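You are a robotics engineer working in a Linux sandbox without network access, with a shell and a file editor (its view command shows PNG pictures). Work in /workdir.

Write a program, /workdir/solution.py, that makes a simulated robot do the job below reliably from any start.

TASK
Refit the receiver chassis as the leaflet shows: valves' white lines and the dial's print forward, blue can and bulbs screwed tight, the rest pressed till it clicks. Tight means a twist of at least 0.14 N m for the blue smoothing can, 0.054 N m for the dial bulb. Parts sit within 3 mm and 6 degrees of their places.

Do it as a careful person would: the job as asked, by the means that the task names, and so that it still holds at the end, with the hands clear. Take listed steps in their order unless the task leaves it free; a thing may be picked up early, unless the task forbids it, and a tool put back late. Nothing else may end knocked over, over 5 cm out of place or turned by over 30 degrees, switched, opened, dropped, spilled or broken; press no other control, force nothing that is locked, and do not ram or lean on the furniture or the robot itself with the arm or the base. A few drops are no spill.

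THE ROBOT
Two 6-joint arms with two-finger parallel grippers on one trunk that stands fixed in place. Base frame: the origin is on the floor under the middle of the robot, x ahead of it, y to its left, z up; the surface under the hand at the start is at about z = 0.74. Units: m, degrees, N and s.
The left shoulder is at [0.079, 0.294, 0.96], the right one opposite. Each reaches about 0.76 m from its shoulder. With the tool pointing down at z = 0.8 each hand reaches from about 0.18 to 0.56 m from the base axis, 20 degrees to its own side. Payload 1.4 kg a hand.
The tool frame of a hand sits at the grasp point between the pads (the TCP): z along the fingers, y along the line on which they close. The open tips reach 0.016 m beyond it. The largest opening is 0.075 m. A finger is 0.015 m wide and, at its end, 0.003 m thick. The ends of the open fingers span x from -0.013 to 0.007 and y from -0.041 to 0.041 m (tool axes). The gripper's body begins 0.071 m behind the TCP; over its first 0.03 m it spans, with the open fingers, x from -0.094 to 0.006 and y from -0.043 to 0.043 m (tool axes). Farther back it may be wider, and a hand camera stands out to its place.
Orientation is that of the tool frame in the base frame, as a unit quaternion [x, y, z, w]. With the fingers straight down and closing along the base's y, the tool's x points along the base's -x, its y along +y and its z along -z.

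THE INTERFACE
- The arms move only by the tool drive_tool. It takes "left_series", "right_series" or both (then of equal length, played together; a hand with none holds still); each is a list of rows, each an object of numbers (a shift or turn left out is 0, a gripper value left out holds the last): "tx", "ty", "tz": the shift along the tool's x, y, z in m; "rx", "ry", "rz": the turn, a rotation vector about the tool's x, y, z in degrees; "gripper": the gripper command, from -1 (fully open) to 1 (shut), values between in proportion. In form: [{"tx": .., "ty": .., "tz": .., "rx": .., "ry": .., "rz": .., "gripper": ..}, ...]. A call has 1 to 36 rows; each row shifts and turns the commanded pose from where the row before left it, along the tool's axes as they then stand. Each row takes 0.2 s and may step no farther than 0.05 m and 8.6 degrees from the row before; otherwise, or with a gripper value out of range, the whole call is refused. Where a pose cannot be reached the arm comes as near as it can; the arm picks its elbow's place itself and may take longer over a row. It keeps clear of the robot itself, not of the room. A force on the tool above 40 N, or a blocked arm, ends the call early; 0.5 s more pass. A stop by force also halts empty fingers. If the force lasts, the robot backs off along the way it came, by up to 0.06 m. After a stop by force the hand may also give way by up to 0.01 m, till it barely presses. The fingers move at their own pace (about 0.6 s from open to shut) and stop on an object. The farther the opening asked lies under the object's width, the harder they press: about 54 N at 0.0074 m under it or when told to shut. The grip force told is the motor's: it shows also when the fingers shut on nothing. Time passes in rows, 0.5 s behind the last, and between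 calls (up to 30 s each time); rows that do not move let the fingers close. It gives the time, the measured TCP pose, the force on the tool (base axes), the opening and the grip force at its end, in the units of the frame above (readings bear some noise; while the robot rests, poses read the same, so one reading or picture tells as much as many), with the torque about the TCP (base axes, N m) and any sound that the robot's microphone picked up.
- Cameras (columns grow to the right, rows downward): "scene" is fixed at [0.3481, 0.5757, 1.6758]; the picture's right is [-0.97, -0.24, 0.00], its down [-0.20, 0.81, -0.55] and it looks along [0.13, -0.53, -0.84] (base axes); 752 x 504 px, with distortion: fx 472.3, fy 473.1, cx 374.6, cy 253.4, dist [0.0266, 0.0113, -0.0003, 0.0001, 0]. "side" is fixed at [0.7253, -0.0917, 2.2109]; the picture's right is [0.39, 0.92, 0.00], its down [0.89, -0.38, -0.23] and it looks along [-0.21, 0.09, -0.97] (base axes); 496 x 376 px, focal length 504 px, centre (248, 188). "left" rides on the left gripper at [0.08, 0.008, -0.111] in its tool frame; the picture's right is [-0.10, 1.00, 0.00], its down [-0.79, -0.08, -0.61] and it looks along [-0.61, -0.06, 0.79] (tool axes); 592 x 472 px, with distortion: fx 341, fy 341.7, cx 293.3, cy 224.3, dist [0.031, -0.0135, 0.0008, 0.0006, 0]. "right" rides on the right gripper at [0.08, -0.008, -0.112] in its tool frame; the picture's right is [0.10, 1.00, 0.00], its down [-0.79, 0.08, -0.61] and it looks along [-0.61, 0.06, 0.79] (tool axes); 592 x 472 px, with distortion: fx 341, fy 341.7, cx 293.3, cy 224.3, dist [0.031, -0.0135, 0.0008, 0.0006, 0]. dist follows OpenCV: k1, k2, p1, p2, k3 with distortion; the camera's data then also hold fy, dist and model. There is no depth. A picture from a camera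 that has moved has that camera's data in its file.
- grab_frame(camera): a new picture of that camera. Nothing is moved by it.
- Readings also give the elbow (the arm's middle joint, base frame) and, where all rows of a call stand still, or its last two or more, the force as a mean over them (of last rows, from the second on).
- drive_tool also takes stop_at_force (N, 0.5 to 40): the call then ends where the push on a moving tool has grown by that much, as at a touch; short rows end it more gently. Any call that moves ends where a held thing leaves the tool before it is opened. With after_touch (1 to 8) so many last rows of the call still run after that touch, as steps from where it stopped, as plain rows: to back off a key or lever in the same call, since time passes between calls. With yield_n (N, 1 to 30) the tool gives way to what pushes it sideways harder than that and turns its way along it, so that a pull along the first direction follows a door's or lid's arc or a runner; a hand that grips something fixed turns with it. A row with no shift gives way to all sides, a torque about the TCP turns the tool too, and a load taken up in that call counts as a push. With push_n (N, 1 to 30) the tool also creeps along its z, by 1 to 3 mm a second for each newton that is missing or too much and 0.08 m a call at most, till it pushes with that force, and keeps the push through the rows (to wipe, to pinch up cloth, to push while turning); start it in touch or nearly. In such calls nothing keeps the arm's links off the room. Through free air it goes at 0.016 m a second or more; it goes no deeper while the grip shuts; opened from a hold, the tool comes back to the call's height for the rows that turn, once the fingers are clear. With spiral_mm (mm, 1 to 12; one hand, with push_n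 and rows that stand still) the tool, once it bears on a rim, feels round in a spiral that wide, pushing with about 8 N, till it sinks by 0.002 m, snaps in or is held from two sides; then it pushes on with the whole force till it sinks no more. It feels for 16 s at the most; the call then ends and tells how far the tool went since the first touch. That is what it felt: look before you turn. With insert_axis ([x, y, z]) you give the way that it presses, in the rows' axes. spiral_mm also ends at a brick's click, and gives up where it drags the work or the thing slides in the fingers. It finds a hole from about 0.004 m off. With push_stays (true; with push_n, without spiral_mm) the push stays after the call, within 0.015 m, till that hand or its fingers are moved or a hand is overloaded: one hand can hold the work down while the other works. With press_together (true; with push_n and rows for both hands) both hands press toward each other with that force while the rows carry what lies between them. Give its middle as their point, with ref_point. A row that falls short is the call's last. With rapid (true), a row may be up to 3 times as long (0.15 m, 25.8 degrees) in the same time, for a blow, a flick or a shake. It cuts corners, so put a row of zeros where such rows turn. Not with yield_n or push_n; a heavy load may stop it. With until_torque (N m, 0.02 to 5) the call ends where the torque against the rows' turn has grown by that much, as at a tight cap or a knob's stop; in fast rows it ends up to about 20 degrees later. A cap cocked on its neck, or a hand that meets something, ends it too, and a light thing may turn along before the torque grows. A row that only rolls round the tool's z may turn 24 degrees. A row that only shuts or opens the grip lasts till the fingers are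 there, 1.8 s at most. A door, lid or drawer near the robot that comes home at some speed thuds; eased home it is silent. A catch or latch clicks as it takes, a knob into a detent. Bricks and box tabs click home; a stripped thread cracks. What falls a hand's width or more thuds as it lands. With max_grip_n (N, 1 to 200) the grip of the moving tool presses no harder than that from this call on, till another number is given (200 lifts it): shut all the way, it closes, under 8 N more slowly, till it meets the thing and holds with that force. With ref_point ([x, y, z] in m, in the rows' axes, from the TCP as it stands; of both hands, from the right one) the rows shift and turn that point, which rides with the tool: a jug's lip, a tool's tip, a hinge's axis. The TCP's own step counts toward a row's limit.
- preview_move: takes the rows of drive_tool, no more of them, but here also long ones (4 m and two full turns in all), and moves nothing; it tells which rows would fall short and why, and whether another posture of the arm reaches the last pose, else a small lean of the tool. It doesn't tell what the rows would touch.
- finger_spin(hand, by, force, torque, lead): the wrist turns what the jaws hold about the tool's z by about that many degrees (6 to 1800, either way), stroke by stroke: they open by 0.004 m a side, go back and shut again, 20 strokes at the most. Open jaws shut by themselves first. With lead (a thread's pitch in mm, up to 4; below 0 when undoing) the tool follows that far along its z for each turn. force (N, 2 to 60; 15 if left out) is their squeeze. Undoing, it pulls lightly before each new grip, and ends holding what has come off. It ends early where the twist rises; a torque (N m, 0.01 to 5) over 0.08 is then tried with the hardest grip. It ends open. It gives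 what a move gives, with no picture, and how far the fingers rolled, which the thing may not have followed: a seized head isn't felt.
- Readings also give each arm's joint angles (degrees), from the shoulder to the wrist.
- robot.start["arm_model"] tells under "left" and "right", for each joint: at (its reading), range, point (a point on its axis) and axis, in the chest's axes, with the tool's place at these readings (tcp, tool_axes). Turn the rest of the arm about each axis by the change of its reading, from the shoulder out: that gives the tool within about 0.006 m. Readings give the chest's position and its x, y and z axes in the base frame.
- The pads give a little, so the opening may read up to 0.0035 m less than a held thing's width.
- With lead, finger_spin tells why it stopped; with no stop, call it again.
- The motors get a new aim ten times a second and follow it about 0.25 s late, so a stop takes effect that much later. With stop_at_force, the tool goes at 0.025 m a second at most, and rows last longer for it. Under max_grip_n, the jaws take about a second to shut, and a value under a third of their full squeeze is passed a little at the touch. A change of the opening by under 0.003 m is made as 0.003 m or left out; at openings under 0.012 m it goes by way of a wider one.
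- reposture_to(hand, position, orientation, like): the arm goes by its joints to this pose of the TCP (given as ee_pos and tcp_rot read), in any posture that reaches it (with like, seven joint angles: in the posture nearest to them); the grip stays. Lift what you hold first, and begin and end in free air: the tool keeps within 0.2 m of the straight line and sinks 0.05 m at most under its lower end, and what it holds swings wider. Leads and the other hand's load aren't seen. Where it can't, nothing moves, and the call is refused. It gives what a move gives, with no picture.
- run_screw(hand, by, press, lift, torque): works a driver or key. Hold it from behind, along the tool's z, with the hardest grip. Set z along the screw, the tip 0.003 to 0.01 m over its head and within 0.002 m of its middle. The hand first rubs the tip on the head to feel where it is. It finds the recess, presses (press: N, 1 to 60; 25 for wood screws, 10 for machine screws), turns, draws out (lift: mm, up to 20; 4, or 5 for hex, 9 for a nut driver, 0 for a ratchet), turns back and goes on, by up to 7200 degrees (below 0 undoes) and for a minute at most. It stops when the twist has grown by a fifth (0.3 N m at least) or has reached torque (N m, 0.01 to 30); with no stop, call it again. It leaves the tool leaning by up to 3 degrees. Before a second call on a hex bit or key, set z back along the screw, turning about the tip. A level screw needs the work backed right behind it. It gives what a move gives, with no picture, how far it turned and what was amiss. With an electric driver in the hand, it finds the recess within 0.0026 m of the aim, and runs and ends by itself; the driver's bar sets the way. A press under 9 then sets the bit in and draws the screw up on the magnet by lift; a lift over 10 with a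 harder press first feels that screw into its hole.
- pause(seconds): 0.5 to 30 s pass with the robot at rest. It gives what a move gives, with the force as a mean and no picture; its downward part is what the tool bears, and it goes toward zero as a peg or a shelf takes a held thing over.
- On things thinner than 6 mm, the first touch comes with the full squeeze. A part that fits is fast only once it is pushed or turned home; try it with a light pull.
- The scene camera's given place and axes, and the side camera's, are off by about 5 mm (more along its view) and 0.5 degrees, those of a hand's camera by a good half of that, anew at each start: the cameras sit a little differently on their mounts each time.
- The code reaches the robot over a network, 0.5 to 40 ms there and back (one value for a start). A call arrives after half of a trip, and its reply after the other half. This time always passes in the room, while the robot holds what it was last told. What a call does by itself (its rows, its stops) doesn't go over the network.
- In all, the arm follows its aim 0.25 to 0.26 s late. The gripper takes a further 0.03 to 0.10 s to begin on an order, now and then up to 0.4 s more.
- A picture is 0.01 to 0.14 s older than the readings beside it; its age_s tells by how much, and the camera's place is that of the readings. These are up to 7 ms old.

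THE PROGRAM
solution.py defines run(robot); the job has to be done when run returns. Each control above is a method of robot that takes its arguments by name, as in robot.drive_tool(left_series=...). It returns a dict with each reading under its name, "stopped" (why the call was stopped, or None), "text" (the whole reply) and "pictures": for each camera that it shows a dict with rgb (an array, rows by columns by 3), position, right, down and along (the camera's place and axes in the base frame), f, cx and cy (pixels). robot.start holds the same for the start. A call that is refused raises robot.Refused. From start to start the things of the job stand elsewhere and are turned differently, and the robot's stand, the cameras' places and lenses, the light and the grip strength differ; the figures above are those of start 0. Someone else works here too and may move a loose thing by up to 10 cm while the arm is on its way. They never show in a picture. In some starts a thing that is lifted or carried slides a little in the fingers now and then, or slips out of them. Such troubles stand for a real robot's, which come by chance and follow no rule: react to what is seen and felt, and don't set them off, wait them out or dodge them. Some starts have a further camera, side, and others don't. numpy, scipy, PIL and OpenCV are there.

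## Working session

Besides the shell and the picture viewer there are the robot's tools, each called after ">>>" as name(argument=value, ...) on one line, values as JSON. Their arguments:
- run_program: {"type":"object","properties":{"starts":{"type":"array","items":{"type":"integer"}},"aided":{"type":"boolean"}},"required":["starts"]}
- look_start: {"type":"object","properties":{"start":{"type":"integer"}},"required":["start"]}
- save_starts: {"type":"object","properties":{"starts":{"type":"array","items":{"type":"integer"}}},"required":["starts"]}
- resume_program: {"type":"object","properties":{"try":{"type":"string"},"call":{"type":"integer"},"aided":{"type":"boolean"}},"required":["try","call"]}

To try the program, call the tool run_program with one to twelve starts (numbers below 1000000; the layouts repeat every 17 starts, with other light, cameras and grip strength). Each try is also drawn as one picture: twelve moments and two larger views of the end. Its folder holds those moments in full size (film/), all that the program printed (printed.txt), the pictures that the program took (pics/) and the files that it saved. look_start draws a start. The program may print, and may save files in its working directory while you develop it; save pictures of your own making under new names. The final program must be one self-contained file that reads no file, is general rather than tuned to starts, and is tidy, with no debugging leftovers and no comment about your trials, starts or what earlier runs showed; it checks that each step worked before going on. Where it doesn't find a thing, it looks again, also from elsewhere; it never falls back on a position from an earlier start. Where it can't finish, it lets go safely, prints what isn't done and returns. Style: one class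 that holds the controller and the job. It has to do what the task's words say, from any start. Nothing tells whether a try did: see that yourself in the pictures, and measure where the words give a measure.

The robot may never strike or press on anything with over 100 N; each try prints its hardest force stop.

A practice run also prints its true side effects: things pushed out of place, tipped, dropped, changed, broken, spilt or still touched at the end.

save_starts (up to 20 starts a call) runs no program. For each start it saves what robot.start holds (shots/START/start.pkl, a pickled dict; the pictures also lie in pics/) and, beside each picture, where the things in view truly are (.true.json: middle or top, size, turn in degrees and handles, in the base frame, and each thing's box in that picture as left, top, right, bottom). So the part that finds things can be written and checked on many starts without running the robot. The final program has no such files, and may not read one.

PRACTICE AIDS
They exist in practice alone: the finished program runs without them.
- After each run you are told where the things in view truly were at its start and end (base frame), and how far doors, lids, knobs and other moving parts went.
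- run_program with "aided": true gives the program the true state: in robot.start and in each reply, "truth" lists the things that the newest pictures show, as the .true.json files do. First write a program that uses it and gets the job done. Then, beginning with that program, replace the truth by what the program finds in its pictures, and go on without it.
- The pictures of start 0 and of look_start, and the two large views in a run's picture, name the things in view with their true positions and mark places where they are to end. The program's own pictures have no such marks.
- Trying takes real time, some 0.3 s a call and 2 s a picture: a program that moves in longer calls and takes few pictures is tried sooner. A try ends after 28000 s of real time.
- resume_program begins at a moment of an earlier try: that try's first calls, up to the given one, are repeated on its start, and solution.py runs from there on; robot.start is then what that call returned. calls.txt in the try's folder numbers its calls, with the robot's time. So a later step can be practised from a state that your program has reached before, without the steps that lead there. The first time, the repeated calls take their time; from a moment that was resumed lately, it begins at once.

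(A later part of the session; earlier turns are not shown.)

>>> run_program(starts=[221,222,223,224,225,226,227,228,229,230,231,232])

```text
start 221: the program ran to its end; ended at 1284 s after 567 calls; force stops 0; side effects: none; picture: runs/057_start221/film.png
truly, at the start (base frame, m): receiver chassis middle [0.605, -0.013, 0.784], turned -91.0 degrees; black dial glass middle [0.596, -0.407, 0.774], turned -157.0 degrees; red valve middle [0.475, 0.218, 0.787], turned -72.0 degrees; gold valve middle [0.411, 0.226, 0.787], turned -132.0 degrees; grey valve middle [0.483, 0.284, 0.783], turned -87.0 degrees; glass valve middle [0.547, 0.276, 0.792], turned -112.0 degrees; black valve middle [0.538, 0.21, 0.789], turned -57.0 degrees; cream tuning drum middle [0.42, 0.292, 0.758], turned -97.0 degrees; copper coil can middle [0.632, -0.223, 0.779], turned -87.0 degrees; silver valve screen middle [0.423, 0.385, 0.771], turned -58.0 degrees; copper coil can middle [0.636, -0.289, 0.779], turned -87.0 degrees; silver valve screen middle [0.669, 0.343, 0.771], turned -74.0 degrees; blue smoothing can middle [0.572, -0.293, 0.781], turned -87.0 degrees; green voltage plug middle [0.568, -0.227, 0.758], turned -87.0 degrees; dial bulb middle [0.505, -0.231, 0.761], turned -87.0 degrees; dial bulb middle [0.508, -0.297, 0.761], turned -87.0 degrees
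truly, at the end (base frame, m): receiver chassis middle [0.604, -0.013, 0.784], turned -91.0 degrees; black dial glass middle [0.54, -0.013, 0.81], turned -91.0 degrees; red valve middle [0.675, 0.113, 0.823], turned -91.0 degrees; gold valve middle [0.672, -0.016, 0.823], turned -91.0 degrees; grey valve middle [0.606, 0.049, 0.819], turned -91.0 degrees; glass valve middle [0.604, -0.015, 0.828], turned -91.0 degrees; black valve middle [0.603, -0.079, 0.825], turned -91.0 degrees; cream tuning drum middle [0.607, 0.115, 0.823], turned -114.0 degrees; copper coil can middle [0.674, 0.048, 0.816], turned -62.0 degrees; silver valve screen middle [0.675, 0.113, 0.813], turned -90.0 degrees; copper coil can middle [0.671, -0.082, 0.816], turned -68.0 degrees; silver valve screen middle [0.672, -0.017, 0.813], turned -84.0 degrees; blue smoothing can middle [0.602, -0.143, 0.818], turned -76.0 degrees; green voltage plug middle [0.539, -0.154, 0.796], turned -76.0 degrees; dial bulb middle [0.544, 0.09, 0.812], turned -62.0 degrees; dial bulb middle [0.54, -0.114, 0.812], turned -69.0 degrees
The chassis is refitted.

start 222: the program ran to its end; ended at 1243 s after 542 calls; force stops 0; side effects: none; picture: runs/057_start222/film.png
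truly, at the start (base frame, m): receiver chassis middle [0.557, -0.007, 0.784], turned -89.0 degrees; black dial glass middle [0.464, -0.386, 0.774], turned 177.0 degrees; red valve middle [0.506, 0.225, 0.787], turned -75.0 degrees; gold valve middle [0.443, 0.236, 0.787], turned -135.0 degrees; grey valve middle [0.517, 0.29, 0.783], turned -90.0 degrees; glass valve middle [0.58, 0.279, 0.792], turned -115.0 degrees; black valve middle [0.569, 0.214, 0.789], turned -60.0 degrees; cream tuning drum middle [0.454, 0.301, 0.758], turned -100.0 degrees; copper coil can middle [0.619, -0.232, 0.779], turned -94.0 degrees; silver valve screen middle [0.448, 0.388, 0.771], turned -89.0 degrees; copper coil can middle [0.615, -0.298, 0.779], turned -94.0 degrees; silver valve screen middle [0.665, 0.339, 0.771], turned -96.0 degrees; blue smoothing can middle [0.551, -0.294, 0.781], turned -94.0 degrees; green voltage plug middle [0.555, -0.228, 0.758], turned -94.0 degrees; dial bulb middle [0.492, -0.224, 0.761], turned -94.0 degrees; dial bulb middle [0.487, -0.29, 0.761], turned -94.0 degrees
truly, at the end (base frame, m): receiver chassis middle [0.557, -0.007, 0.784], turned -89.0 degrees; black dial glass middle [0.492, -0.008, 0.81], turned -89.0 degrees; red valve middle [0.623, 0.122, 0.823], turned -90.0 degrees; gold valve middle [0.625, -0.008, 0.823], turned -89.0 degrees; grey valve middle [0.556, 0.054, 0.819], turned -88.0 degrees; glass valve middle [0.557, -0.009, 0.828], turned -89.0 degrees; black valve middle [0.558, -0.073, 0.825], turned -89.0 degrees; cream tuning drum middle [0.555, 0.121, 0.823], turned -7.0 degrees; copper coil can middle [0.624, 0.057, 0.816], turned -83.0 degrees; silver valve screen middle [0.623, 0.122, 0.813], turned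 -118.0 degrees; copper coil can middle [0.626, -0.073, 0.816], turned -74.0 degrees; silver valve screen middle [0.625, -0.008, 0.813], turned -109.0 degrees; blue smoothing can middle [0.559, -0.137, 0.818], turned -82.0 degrees; green voltage plug middle [0.497, -0.15, 0.796], turned -59.0 degrees; dial bulb middle [0.493, 0.094, 0.812], turned -68.0 degrees; dial bulb middle [0.496, -0.11, 0.812], turned -75.0 degrees
The chassis is refitted.

start 223: the program ran to its end; ended at 1227 s after 535 calls; force stops 1, the hardest at 40 N; side effects: none; picture: runs/057_start223/film.png
truly, at the start (base frame, m): receiver chassis middle [0.528, -0.003, 0.784], turned -87.0 degrees; black dial glass middle [0.461, -0.401, 0.774], turned -154.0 degrees; red valve middle [0.542, 0.223, 0.787], turned -64.0 degrees; gold valve middle [0.478, 0.221, 0.787], turned -124.0 degrees; grey valve middle [0.541, 0.289, 0.783], turned -79.0 degrees; glass valve middle [0.605, 0.29, 0.792], turned -104.0 degrees; black valve middle [0.606, 0.224, 0.789], turned -49.0 degrees; cream tuning drum middle [0.477, 0.287, 0.758], turned -89.0 degrees; copper coil can middle [0.562, -0.225, 0.779], turned -91.0 degrees; silver valve screen middle [0.453, 0.362, 0.771], turned -93.0 degrees; copper coil can middle [0.561, -0.291, 0.779], turned -91.0 degrees; silver valve screen middle [0.703, 0.371, 0.771], turned -78.0 degrees; blue smoothing can middle [0.497, -0.29, 0.781], turned -91.0 degrees; green voltage plug middle [0.498, -0.224, 0.758], turned -91.0 degrees; dial bulb middle [0.434, -0.223, 0.761], turned -91.0 degrees; dial bulb middle [0.433, -0.289, 0.761], turned -91.0 degrees
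truly, at the end (base frame, m): receiver chassis middle [0.527, -0.003, 0.784], turned -87.0 degrees; black dial glass middle [0.463, -0.006, 0.81], turned -87.0 degrees; red valve middle [0.59, 0.128, 0.823], turned -87.0 degrees; gold valve middle [0.595, -0.002, 0.823], turned -87.0 degrees; grey valve middle [0.525, 0.059, 0.819], turned -87.0 degrees; glass valve middle [0.528, -0.005, 0.828], turned -87.0 degrees; black valve middle [0.531, -0.069, 0.825], turned -87.0 degrees; cream tuning drum middle [0.522, 0.125, 0.823], turned 153.0 degrees; copper coil can middle [0.592, 0.063, 0.816], turned -88.0 degrees; silver valve screen middle [0.59, 0.128, 0.813], turned -121.0 degrees; copper coil can middle [0.598, -0.067, 0.816], turned -65.0 degrees; silver valve screen middle [0.595, -0.002, 0.813], turned -112.0 degrees; blue smoothing can middle [0.533, -0.133, 0.818], turned -72.0 degrees; green voltage plug middle [0.472, -0.148, 0.796], turned -88.0 degrees; dial bulb middle [0.461, 0.096, 0.812], turned -58.0 degrees; dial bulb middle [0.47, -0.108, 0.812], turned -57.0 degrees
The chassis is refitted.

start 224: the program ran to its end; ended at 1319 s after 582 calls; force stops 0; side effects: none; picture: runs/057_start224/film.png
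truly, at the start (base frame, m): receiver chassis middle [0.606, -0.011, 0.784], turned -93.0 degrees; black dial glass middle [0.503, -0.393, 0.774], turned -169.0 degrees; red valve middle [0.507, 0.234, 0.787], turned -70.0 degrees; gold valve middle [0.443, 0.24, 0.787], turned -130.0 degrees; grey valve middle [0.513, 0.3, 0.783], turned -85.0 degrees; glass valve middle [0.577, 0.294, 0.792], turned -110.0 degrees; black valve middle [0.571, 0.228, 0.789], turned -55.0 degrees; cream tuning drum middle [0.449, 0.306, 0.758], turned -95.0 degrees; copper coil can middle [0.58, -0.235, 0.779], turned -90.0 degrees; silver valve screen middle [0.517, 0.415, 0.771], turned -97.0 degrees; copper coil can middle [0.58, -0.301, 0.779], turned -90.0 degrees; silver valve screen middle [0.626, 0.412, 0.771], turned -108.0 degrees; blue smoothing can middle [0.516, -0.301, 0.781], turned -90.0 degrees; green voltage plug middle [0.516, -0.235, 0.758], turned -90.0 degrees; dial bulb middle [0.452, -0.235, 0.761], turned -90.0 degrees; dial bulb middle [0.452, -0.301, 0.761], turned -90.0 degrees
truly, at the end (base frame, m): receiver chassis middle [0.605, -0.011, 0.784], turned -93.0 degrees; black dial glass middle [0.542, -0.007, 0.81], turned -93.0 degrees; red valve middle [0.679, 0.114, 0.823], turned -93.0 degrees; gold valve middle [0.673, -0.016, 0.823], turned -92.0 degrees; grey valve middle [0.608, 0.051, 0.819], turned -93.0 degrees; glass valve middle [0.605, -0.012, 0.828], turned -92.0 degrees; black valve middle [0.602, -0.076, 0.825], turned -92.0 degrees; cream tuning drum middle [0.611, 0.117, 0.823], turned -108.0 degrees; copper coil can middle [0.676, 0.049, 0.816], turned -47.0 degrees; silver valve screen middle [0.679, 0.114, 0.813], turned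 -129.0 degrees; copper coil can middle [0.67, -0.081, 0.816], turned -70.0 degrees; silver valve screen middle [0.673, -0.016, 0.813], turned -134.0 degrees; blue smoothing can middle [0.6, -0.141, 0.818], turned -70.0 degrees; green voltage plug middle [0.537, -0.15, 0.796], turned -78.0 degrees; dial bulb middle [0.548, 0.094, 0.812], turned -57.0 degrees; dial bulb middle [0.539, -0.11, 0.812], turned -70.0 degrees
The chassis is refitted.

start 225: the program ran to its end; ended at 1147 s after 483 calls; force stops 0; side effects: none; picture: runs/057_start225/film.png
truly, at the start (base frame, m): receiver chassis middle [0.532, 0.009, 0.784], turned -89.0 degrees; black dial glass middle [0.522, -0.401, 0.774], turned -149.0 degrees; red valve middle [0.518, 0.227, 0.787], turned -67.0 degrees; gold valve middle [0.454, 0.228, 0.787], turned -127.0 degrees; grey valve middle [0.52, 0.292, 0.783], turned -82.0 degrees; glass valve middle [0.584, 0.291, 0.792], turned -107.0 degrees; black valve middle [0.582, 0.225, 0.789], turned -52.0 degrees; cream tuning drum middle [0.457, 0.294, 0.758], turned -92.0 degrees; copper coil can middle [0.594, -0.228, 0.779], turned -102.0 degrees; silver valve screen middle [0.495, 0.378, 0.771], turned -117.0 degrees; copper coil can middle [0.58, -0.293, 0.779], turned -102.0 degrees; silver valve screen middle [0.698, 0.261, 0.771], turned -55.0 degrees; blue smoothing can middle [0.518, -0.28, 0.781], turned -102.0 degrees; green voltage plug middle [0.531, -0.215, 0.758], turned -102.0 degrees; dial bulb middle [0.468, -0.202, 0.761], turned -102.0 degrees; dial bulb middle [0.455, -0.267, 0.761], turned -102.0 degrees
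truly, at the end (base frame, m): receiver chassis middle [0.532, 0.009, 0.784], turned -89.0 degrees; black dial glass middle [0.468, 0.008, 0.81], turned -89.0 degrees; red valve middle [0.599, 0.138, 0.823], turned -90.0 degrees; gold valve middle [0.6, 0.008, 0.823], turned -90.0 degrees; grey valve middle [0.531, 0.071, 0.819], turned -90.0 degrees; glass valve middle [0.532, 0.007, 0.828], turned -89.0 degrees; black valve middle [0.533, -0.057, 0.825], turned -89.0 degrees; cream tuning drum middle [0.531, 0.137, 0.823], turned 1.0 degrees; copper coil can middle [0.599, 0.073, 0.816], turned -97.0 degrees; silver valve screen middle [0.599, 0.138, 0.813], turned -139.0 degrees; copper coil can middle [0.601, -0.057, 0.816], turned -82.0 degrees; silver valve screen middle [0.6, 0.008, 0.813], turned -48.0 degrees; blue smoothing can middle [0.534, -0.121, 0.818], turned -89.0 degrees; green voltage plug middle [0.472, -0.134, 0.796], turned -97.0 degrees; dial bulb middle [0.469, 0.11, 0.812], turned -66.0 degrees; dial bulb middle [0.471, -0.094, 0.812], turned -74.0 degrees
The chassis is refitted.

start 226: the program ran to its end; ended at 1299 s after 569 calls; force stops 0; side effects: none; picture: runs/057_start226/film.png
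truly, at the start (base frame, m): receiver chassis middle [0.525, -0.005, 0.784], turned -90.0 degrees; black dial glass middle [0.596, -0.381, 0.774], turned -158.0 degrees; red valve middle [0.512, 0.223, 0.787], turned -69.0 degrees; gold valve middle [0.448, 0.227, 0.787], turned -129.0 degrees; grey valve middle [0.517, 0.288, 0.783], turned -84.0 degrees; glass valve middle [0.58, 0.284, 0.792], turned -109.0 degrees; black valve middle [0.576, 0.218, 0.789], turned -54.0 degrees; cream tuning drum middle [0.453, 0.293, 0.758], turned -94.0 degrees; copper coil can middle [0.59, -0.232, 0.779], turned -95.0 degrees; silver valve screen middle [0.487, 0.378, 0.771], turned -105.0 degrees; copper coil can middle [0.584, -0.297, 0.779], turned -95.0 degrees; silver valve screen middle [0.616, 0.411, 0.771], turned -118.0 degrees; blue smoothing can middle [0.52, -0.292, 0.781], turned -95.0 degrees; green voltage plug middle [0.526, -0.226, 0.758], turned -95.0 degrees; dial bulb middle [0.462, -0.221, 0.761], turned -95.0 degrees; dial bulb middle [0.457, -0.287, 0.761], turned -95.0 degrees
truly, at the end (base frame, m): receiver chassis middle [0.525, -0.005, 0.784], turned -90.0 degrees; black dial glass middle [0.461, -0.005, 0.81], turned -90.0 degrees; red valve middle [0.593, 0.123, 0.823], turned -90.0 degrees; gold valve middle [0.593, -0.007, 0.823], turned -90.0 degrees; grey valve middle [0.525, 0.057, 0.819], turned -90.0 degrees; glass valve middle [0.525, -0.007, 0.828], turned -89.0 degrees; black valve middle [0.526, -0.071, 0.825], turned -89.0 degrees; cream tuning drum middle [0.525, 0.123, 0.823], turned 150.0 degrees; copper coil can middle [0.593, 0.058, 0.816], turned -96.0 degrees; silver valve screen middle [0.593, 0.123, 0.813], turned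 -128.0 degrees; copper coil can middle [0.594, -0.072, 0.816], turned -75.0 degrees; silver valve screen middle [0.593, -0.007, 0.813], turned -163.0 degrees; blue smoothing can middle [0.526, -0.135, 0.818], turned -83.0 degrees; green voltage plug middle [0.464, -0.147, 0.796], turned -97.0 degrees; dial bulb middle [0.463, 0.097, 0.812], turned -60.0 degrees; dial bulb middle [0.464, -0.107, 0.812], turned -68.0 degrees
The chassis is refitted.

start 227: the program ran to its end; ended at 1170 s after 507 calls; force stops 0; side effects: none; picture: runs/057_start227/film.png
truly, at the start (base frame, m): receiver chassis middle [0.546, -0.01, 0.784], turned -94.0 degrees; black dial glass middle [0.509, -0.412, 0.774], turned -157.0 degrees; red valve middle [0.497, 0.224, 0.787], turned -68.0 degrees; gold valve middle [0.433, 0.227, 0.787], turned -128.0 degrees; grey valve middle [0.501, 0.29, 0.783], turned -83.0 degrees; glass valve middle [0.564, 0.287, 0.792], turned -108.0 degrees; black valve middle [0.561, 0.221, 0.789], turned -53.0 degrees; cream tuning drum middle [0.437, 0.293, 0.758], turned -93.0 degrees; copper coil can middle [0.601, -0.238, 0.779], turned -95.0 degrees; silver valve screen middle [0.474, 0.403, 0.771], turned -58.0 degrees; copper coil can middle [0.595, -0.304, 0.779], turned -95.0 degrees; silver valve screen middle [0.555, 0.36, 0.771], turned -81.0 degrees; blue smoothing can middle [0.531, -0.299, 0.781], turned -95.0 degrees; green voltage plug middle [0.537, -0.233, 0.758], turned -95.0 degrees; dial bulb middle [0.473, -0.228, 0.761], turned -95.0 degrees; dial bulb middle [0.468, -0.294, 0.761], turned -95.0 degrees
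truly, at the end (base frame, m): receiver chassis middle [0.546, -0.01, 0.784], turned -94.0 degrees; black dial glass middle [0.483, 0.001, 0.822], turned -94.0 degrees; red valve middle [0.622, 0.113, 0.823], turned -94.0 degrees; gold valve middle [0.614, -0.016, 0.823], turned -93.0 degrees; grey valve middle [0.55, 0.052, 0.819], turned -94.0 degrees; glass valve middle [0.546, -0.012, 0.828], turned -93.0 degrees; black valve middle [0.542, -0.076, 0.825], turned -93.0 degrees; cream tuning drum middle [0.554, 0.118, 0.823], turned -101.0 degrees; copper coil can middle [0.618, 0.049, 0.816], turned -93.0 degrees; silver valve screen middle [0.622, 0.113, 0.813], turned -92.0 degrees; copper coil can middle [0.61, -0.081, 0.816], turned -78.0 degrees; silver valve screen middle [0.614, -0.016, 0.813], turned -93.0 degrees; blue smoothing can middle [0.538, -0.14, 0.818], turned -85.0 degrees; green voltage plug middle [0.475, -0.148, 0.796], turned -101.0 degrees; dial bulb middle [0.491, 0.096, 0.812], turned -64.0 degrees; dial bulb middle [0.478, -0.108, 0.812], turned -71.0 degrees
The chassis is refitted.

start 228: the program ran to its end; ended at 1263 s after 552 calls; force stops 1, the hardest at 40 N; side effects: none; picture: runs/057_start228/film.png
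truly, at the start (base frame, m): receiver chassis middle [0.528, -0.01, 0.784], turned -90.0 degrees; black dial glass middle [0.642, -0.4, 0.774], turned -145.0 degrees; red valve middle [0.535, 0.202, 0.787], turned -69.0 degrees; gold valve middle [0.472, 0.207, 0.787], turned -129.0 degrees; grey valve middle [0.541, 0.268, 0.783], turned -84.0 degrees; glass valve middle [0.604, 0.263, 0.792], turned -109.0 degrees; black valve middle [0.599, 0.197, 0.789], turned -54.0 degrees; cream tuning drum middle [0.477, 0.272, 0.758], turned -94.0 degrees; copper coil can middle [0.602, -0.23, 0.779], turned -90.0 degrees; silver valve screen middle [0.457, 0.371, 0.771], turned -103.0 degrees; copper coil can middle [0.602, -0.296, 0.779], turned -90.0 degrees; silver valve screen middle [0.534, 0.358, 0.771], turned -78.0 degrees; blue smoothing can middle [0.538, -0.296, 0.781], turned -90.0 degrees; green voltage plug middle [0.538, -0.23, 0.758], turned -90.0 degrees; dial bulb middle [0.474, -0.229, 0.761], turned -90.0 degrees; dial bulb middle [0.474, -0.295, 0.761], turned -90.0 degrees
truly, at the end (base frame, m): receiver chassis middle [0.528, -0.01, 0.784], turned -90.0 degrees; black dial glass middle [0.464, -0.01, 0.81], turned -90.0 degrees; red valve middle [0.596, 0.118, 0.823], turned -91.0 degrees; gold valve middle [0.596, -0.012, 0.823], turned -90.0 degrees; grey valve middle [0.528, 0.052, 0.819], turned -91.0 degrees; glass valve middle [0.528, -0.012, 0.828], turned -89.0 degrees; black valve middle [0.527, -0.076, 0.825], turned -90.0 degrees; cream tuning drum middle [0.528, 0.118, 0.823], turned 150.0 degrees; copper coil can middle [0.596, 0.053, 0.816], turned -91.0 degrees; silver valve screen middle [0.596, 0.118, 0.813], turned -134.0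 degrees; copper coil can middle [0.595, -0.077, 0.816], turned -68.0 degrees; silver valve screen middle [0.596, -0.012, 0.813], turned -116.0 degrees; blue smoothing can middle [0.527, -0.14, 0.818], turned -76.0 degrees; green voltage plug middle [0.465, -0.152, 0.796], turned -83.0 degrees; dial bulb middle [0.466, 0.092, 0.812], turned -55.0 degrees; dial bulb middle [0.465, -0.112, 0.812], turned -61.0 degrees
The chassis is refitted.

start 229: the program ran to its end; ended at 1349 s after 603 calls; force stops 0; side effects: none; picture: runs/057_start229/film.png
truly, at the start (base frame, m): receiver chassis middle [0.616, 0.008, 0.784], turned -92.0 degrees; black dial glass middle [0.476, -0.393, 0.774], turned -162.0 degrees; red valve middle [0.56, 0.234, 0.787], turned -62.0 degrees; gold valve middle [0.496, 0.23, 0.787], turned -122.0 degrees; grey valve middle [0.556, 0.3, 0.783], turned -77.0 degrees; glass valve middle [0.62, 0.303, 0.792], turned -102.0 degrees; black valve middle [0.624, 0.237, 0.789], turned -47.0 degrees; cream tuning drum middle [0.492, 0.296, 0.758], turned -87.0 degrees; copper coil can middle [0.587, -0.223, 0.779], turned -90.0 degrees; silver valve screen middle [0.52, 0.382, 0.771], turned -88.0 degrees; copper coil can middle [0.588, -0.289, 0.779], turned -90.0 degrees; silver valve screen middle [0.696, 0.362, 0.771], turned -100.0 degrees; blue smoothing can middle [0.524, -0.289, 0.781], turned -90.0 degrees; green voltage plug middle [0.523, -0.223, 0.758], turned -90.0 degrees; dial bulb middle [0.459, -0.224, 0.761], turned -90.0 degrees; dial bulb middle [0.46, -0.29, 0.761], turned -90.0 degrees
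truly, at the end (base frame, m): receiver chassis middle [0.616, 0.008, 0.784], turned -91.0 degrees; black dial glass middle [0.552, 0.01, 0.81], turned -91.0 degrees; red valve middle [0.687, 0.134, 0.823], turned -92.0 degrees; gold valve middle [0.683, 0.005, 0.823], turned -92.0 degrees; grey valve middle [0.617, 0.07, 0.819], turned -92.0 degrees; glass valve middle [0.616, 0.006, 0.828], turned -91.0 degrees; black valve middle [0.614, -0.058, 0.825], turned -91.0 degrees; cream tuning drum middle [0.619, 0.136, 0.823], turned -107.0 degrees; copper coil can middle [0.685, 0.069, 0.816], turned -45.0 degrees; silver valve screen middle [0.687, 0.134, 0.813], turned -113.0 degrees; copper coil can middle [0.682, -0.061, 0.816], turned -69.0 degrees; silver valve screen middle [0.684, 0.004, 0.813], turned -87.0 degrees; blue smoothing can middle [0.612, -0.122, 0.818], turned -69.0 degrees; green voltage plug middle [0.55, -0.132, 0.796], turned 27.0 degrees; dial bulb middle [0.556, 0.112, 0.812], turned -55.0 degrees; dial bulb middle [0.551, -0.092, 0.812], turned -69.0 degrees
The chassis is refitted.

start 230: the program ran to its end; ended at 1365 s after 591 calls; force stops 0; side effects: none; picture: runs/057_start230/film.png
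truly, at the start (base frame, m): receiver chassis middle [0.563, 0.0, 0.784], turned -89.0 degrees; black dial glass middle [0.569, -0.406, 0.774], turned -162.0 degrees; red valve middle [0.484, 0.235, 0.787], turned -70.0 degrees; gold valve middle [0.42, 0.241, 0.787], turned -130.0 degrees; grey valve middle [0.49, 0.3, 0.783], turned -85.0 degrees; glass valve middle [0.554, 0.294, 0.792], turned -110.0 degrees; black valve middle [0.547, 0.229, 0.789], turned -55.0 degrees; cream tuning drum middle [0.426, 0.306, 0.758], turned -95.0 degrees; copper coil can middle [0.616, -0.221, 0.779], turned -87.0 degrees; silver valve screen middle [0.429, 0.38, 0.771], turned -69.0 degrees; copper coil can middle [0.62, -0.287, 0.779], turned -87.0 degrees; silver valve screen middle [0.689, 0.247, 0.771], turned -87.0 degrees; blue smoothing can middle [0.556, -0.29, 0.781], turned -87.0 degrees; green voltage plug middle [0.552, -0.224, 0.758], turned -87.0 degrees; dial bulb middle [0.489, -0.227, 0.761], turned -87.0 degrees; dial bulb middle [0.492, -0.293, 0.761], turned -87.0 degrees
truly, at the end (base frame, m): receiver chassis middle [0.563, 0.0, 0.784], turned -89.0 degrees; black dial glass middle [0.499, 0.008, 0.822], turned -90.0 degrees; red valve middle [0.63, 0.128, 0.823], turned -90.0 degrees; gold valve middle [0.631, -0.001, 0.823], turned -89.0 degrees; grey valve middle [0.563, 0.062, 0.819], turned -90.0 degrees; glass valve middle [0.563, -0.002, 0.828], turned -89.0 degrees; black valve middle [0.564, -0.066, 0.825], turned -89.0 degrees; cream tuning drum middle [0.562, 0.127, 0.823], turned -120.0 degrees; copper coil can middle [0.631, 0.063, 0.816], turned -60.0 degrees; silver valve screen middle [0.63, 0.128, 0.813], turned -106.0 degrees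; copper coil can middle [0.632, -0.067, 0.816], turned -67.0 degrees; silver valve screen middle [0.631, -0.002, 0.813], turned -50.0 degrees; blue smoothing can middle [0.565, -0.13, 0.818], turned -74.0 degrees; green voltage plug middle [0.503, -0.143, 0.796], turned -59.0 degrees; dial bulb middle [0.5, 0.101, 0.812], turned -60.0 degrees; dial bulb middle [0.503, -0.103, 0.812], turned -67.0 degrees
At the first screen: the first screen is not where it was.
At the tuning drum: the tuning drum is not in the fingers.
The chassis is refitted.

start 231: the program ran to its end; ended at 1318 s after 595 calls; force stops 0; side effects: none; picture: runs/057_start231/film.png
truly, at the start (base frame, m): receiver chassis middle [0.609, 0.003, 0.784], turned -83.0 degrees; black dial glass middle [0.503, -0.406, 0.774], turned -167.0 degrees; red valve middle [0.552, 0.234, 0.787], turned -59.0 degrees; gold valve middle [0.488, 0.228, 0.787], turned -119.0 degrees; grey valve middle [0.545, 0.3, 0.783], turned -74.0 degrees; glass valve middle [0.609, 0.306, 0.792], turned -99.0 degrees; black valve middle [0.615, 0.24, 0.789], turned -44.0 degrees; cream tuning drum middle [0.482, 0.294, 0.758], turned -84.0 degrees; copper coil can middle [0.592, -0.217, 0.779], turned -89.0 degrees; silver valve screen middle [0.435, 0.403, 0.771], turned -89.0 degrees; copper coil can middle [0.594, -0.283, 0.779], turned -89.0 degrees; silver valve screen middle [0.563, 0.394, 0.771], turned -91.0 degrees; blue smoothing can middle [0.53, -0.284, 0.781], turned -89.0 degrees; green voltage plug middle [0.528, -0.218, 0.758], turned -89.0 degrees; dial bulb middle [0.464, -0.219, 0.761], turned -89.0 degrees; dial bulb middle [0.466, -0.285, 0.761], turned -89.0 degrees
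truly, at the end (base frame, m): receiver chassis middle [0.609, 0.003, 0.784], turned -83.0 degrees; black dial glass middle [0.546, -0.005, 0.81], turned -83.0 degrees; red valve middle [0.661, 0.138, 0.823], turned -83.0 degrees; gold valve middle [0.677, 0.009, 0.823], turned -83.0 degrees; grey valve middle [0.601, 0.065, 0.819], turned -84.0 degrees; glass valve middle [0.609, 0.001, 0.828], turned -83.0 degrees; black valve middle [0.617, -0.062, 0.825], turned -83.0 degrees; cream tuning drum middle [0.593, 0.13, 0.823], turned -113.0 degrees; copper coil can middle [0.669, 0.074, 0.816], turned -37.0 degrees; silver valve screen middle [0.661, 0.138, 0.813], turned -120.0 degrees; copper coil can middle [0.685, -0.055, 0.816], turned -68.0 degrees; silver valve screen middle [0.677, 0.009, 0.813], turned -100.0 degrees; blue smoothing can middle [0.625, -0.126, 0.818], turned -75.0 degrees; green voltage plug middle [0.565, -0.145, 0.796], turned -84.0 degrees; dial bulb middle [0.535, 0.097, 0.812], turned -62.0 degrees; dial bulb middle [0.56, -0.106, 0.812], turned -68.0 degrees
The chassis is refitted.

start 232: the program ran to its end; ended at 1393 s after 613 calls; force stops 0; side effects: none; picture: runs/057_start232/film.png
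truly, at the start (base frame, m): receiver chassis middle [0.595, -0.001, 0.784], turned -92.0 degrees; black dial glass middle [0.616, -0.39, 0.774], turned -171.0 degrees; red valve middle [0.478, 0.234, 0.787], turned -63.0 degrees; gold valve middle [0.414, 0.231, 0.787], turned -123.0 degrees; grey valve middle [0.475, 0.3, 0.783], turned -78.0 degrees; glass valve middle [0.539, 0.302, 0.792], turned -103.0 degrees; black valve middle [0.542, 0.236, 0.789], turned -48.0 degrees; cream tuning drum middle [0.411, 0.297, 0.758], turned -88.0 degrees; copper coil can middle [0.641, -0.219, 0.779], turned -82.0 degrees; silver valve screen middle [0.406, 0.387, 0.771], turned -77.0 degrees; copper coil can middle [0.65, -0.284, 0.779], turned -82.0 degrees; silver valve screen middle [0.685, 0.282, 0.771], turned -80.0 degrees; blue smoothing can middle [0.587, -0.294, 0.781], turned -82.0 degrees; green voltage plug middle [0.577, -0.228, 0.758], turned -82.0 degrees; dial bulb middle [0.514, -0.238, 0.761], turned -82.0 degrees; dial bulb middle [0.524, -0.303, 0.761], turned -82.0 degrees
truly, at the end (base frame, m): receiver chassis middle [0.595, -0.001, 0.784], turned -92.0 degrees; black dial glass middle [0.53, 0.002, 0.81], turned -92.0 degrees; red valve middle [0.666, 0.126, 0.823], turned -92.0 degrees; gold valve middle [0.662, -0.004, 0.823], turned -92.0 degrees; grey valve middle [0.596, 0.062, 0.819], turned -92.0 degrees; glass valve middle [0.594, -0.002, 0.828], turned -91.0 degrees; black valve middle [0.593, -0.067, 0.825], turned -92.0 degrees; cream tuning drum middle [0.598, 0.127, 0.823], turned -107.0 degrees; copper coil can middle [0.664, 0.06, 0.816], turned -54.0 degrees; silver valve screen middle [0.666, 0.125, 0.813], turned -109.0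 degrees; copper coil can middle [0.661, -0.069, 0.816], turned -64.0 degrees; silver valve screen middle [0.663, -0.005, 0.813], turned -58.0 degrees; blue smoothing can middle [0.591, -0.13, 0.818], turned -126.0 degrees; green voltage plug middle [0.529, -0.141, 0.796], turned -69.0 degrees; dial bulb middle [0.536, 0.103, 0.812], turned -47.0 degrees; dial bulb middle [0.53, -0.101, 0.812], turned -61.0 degrees
At the blue can: the blue can is not in the fingers.
The chassis is refitted.
```

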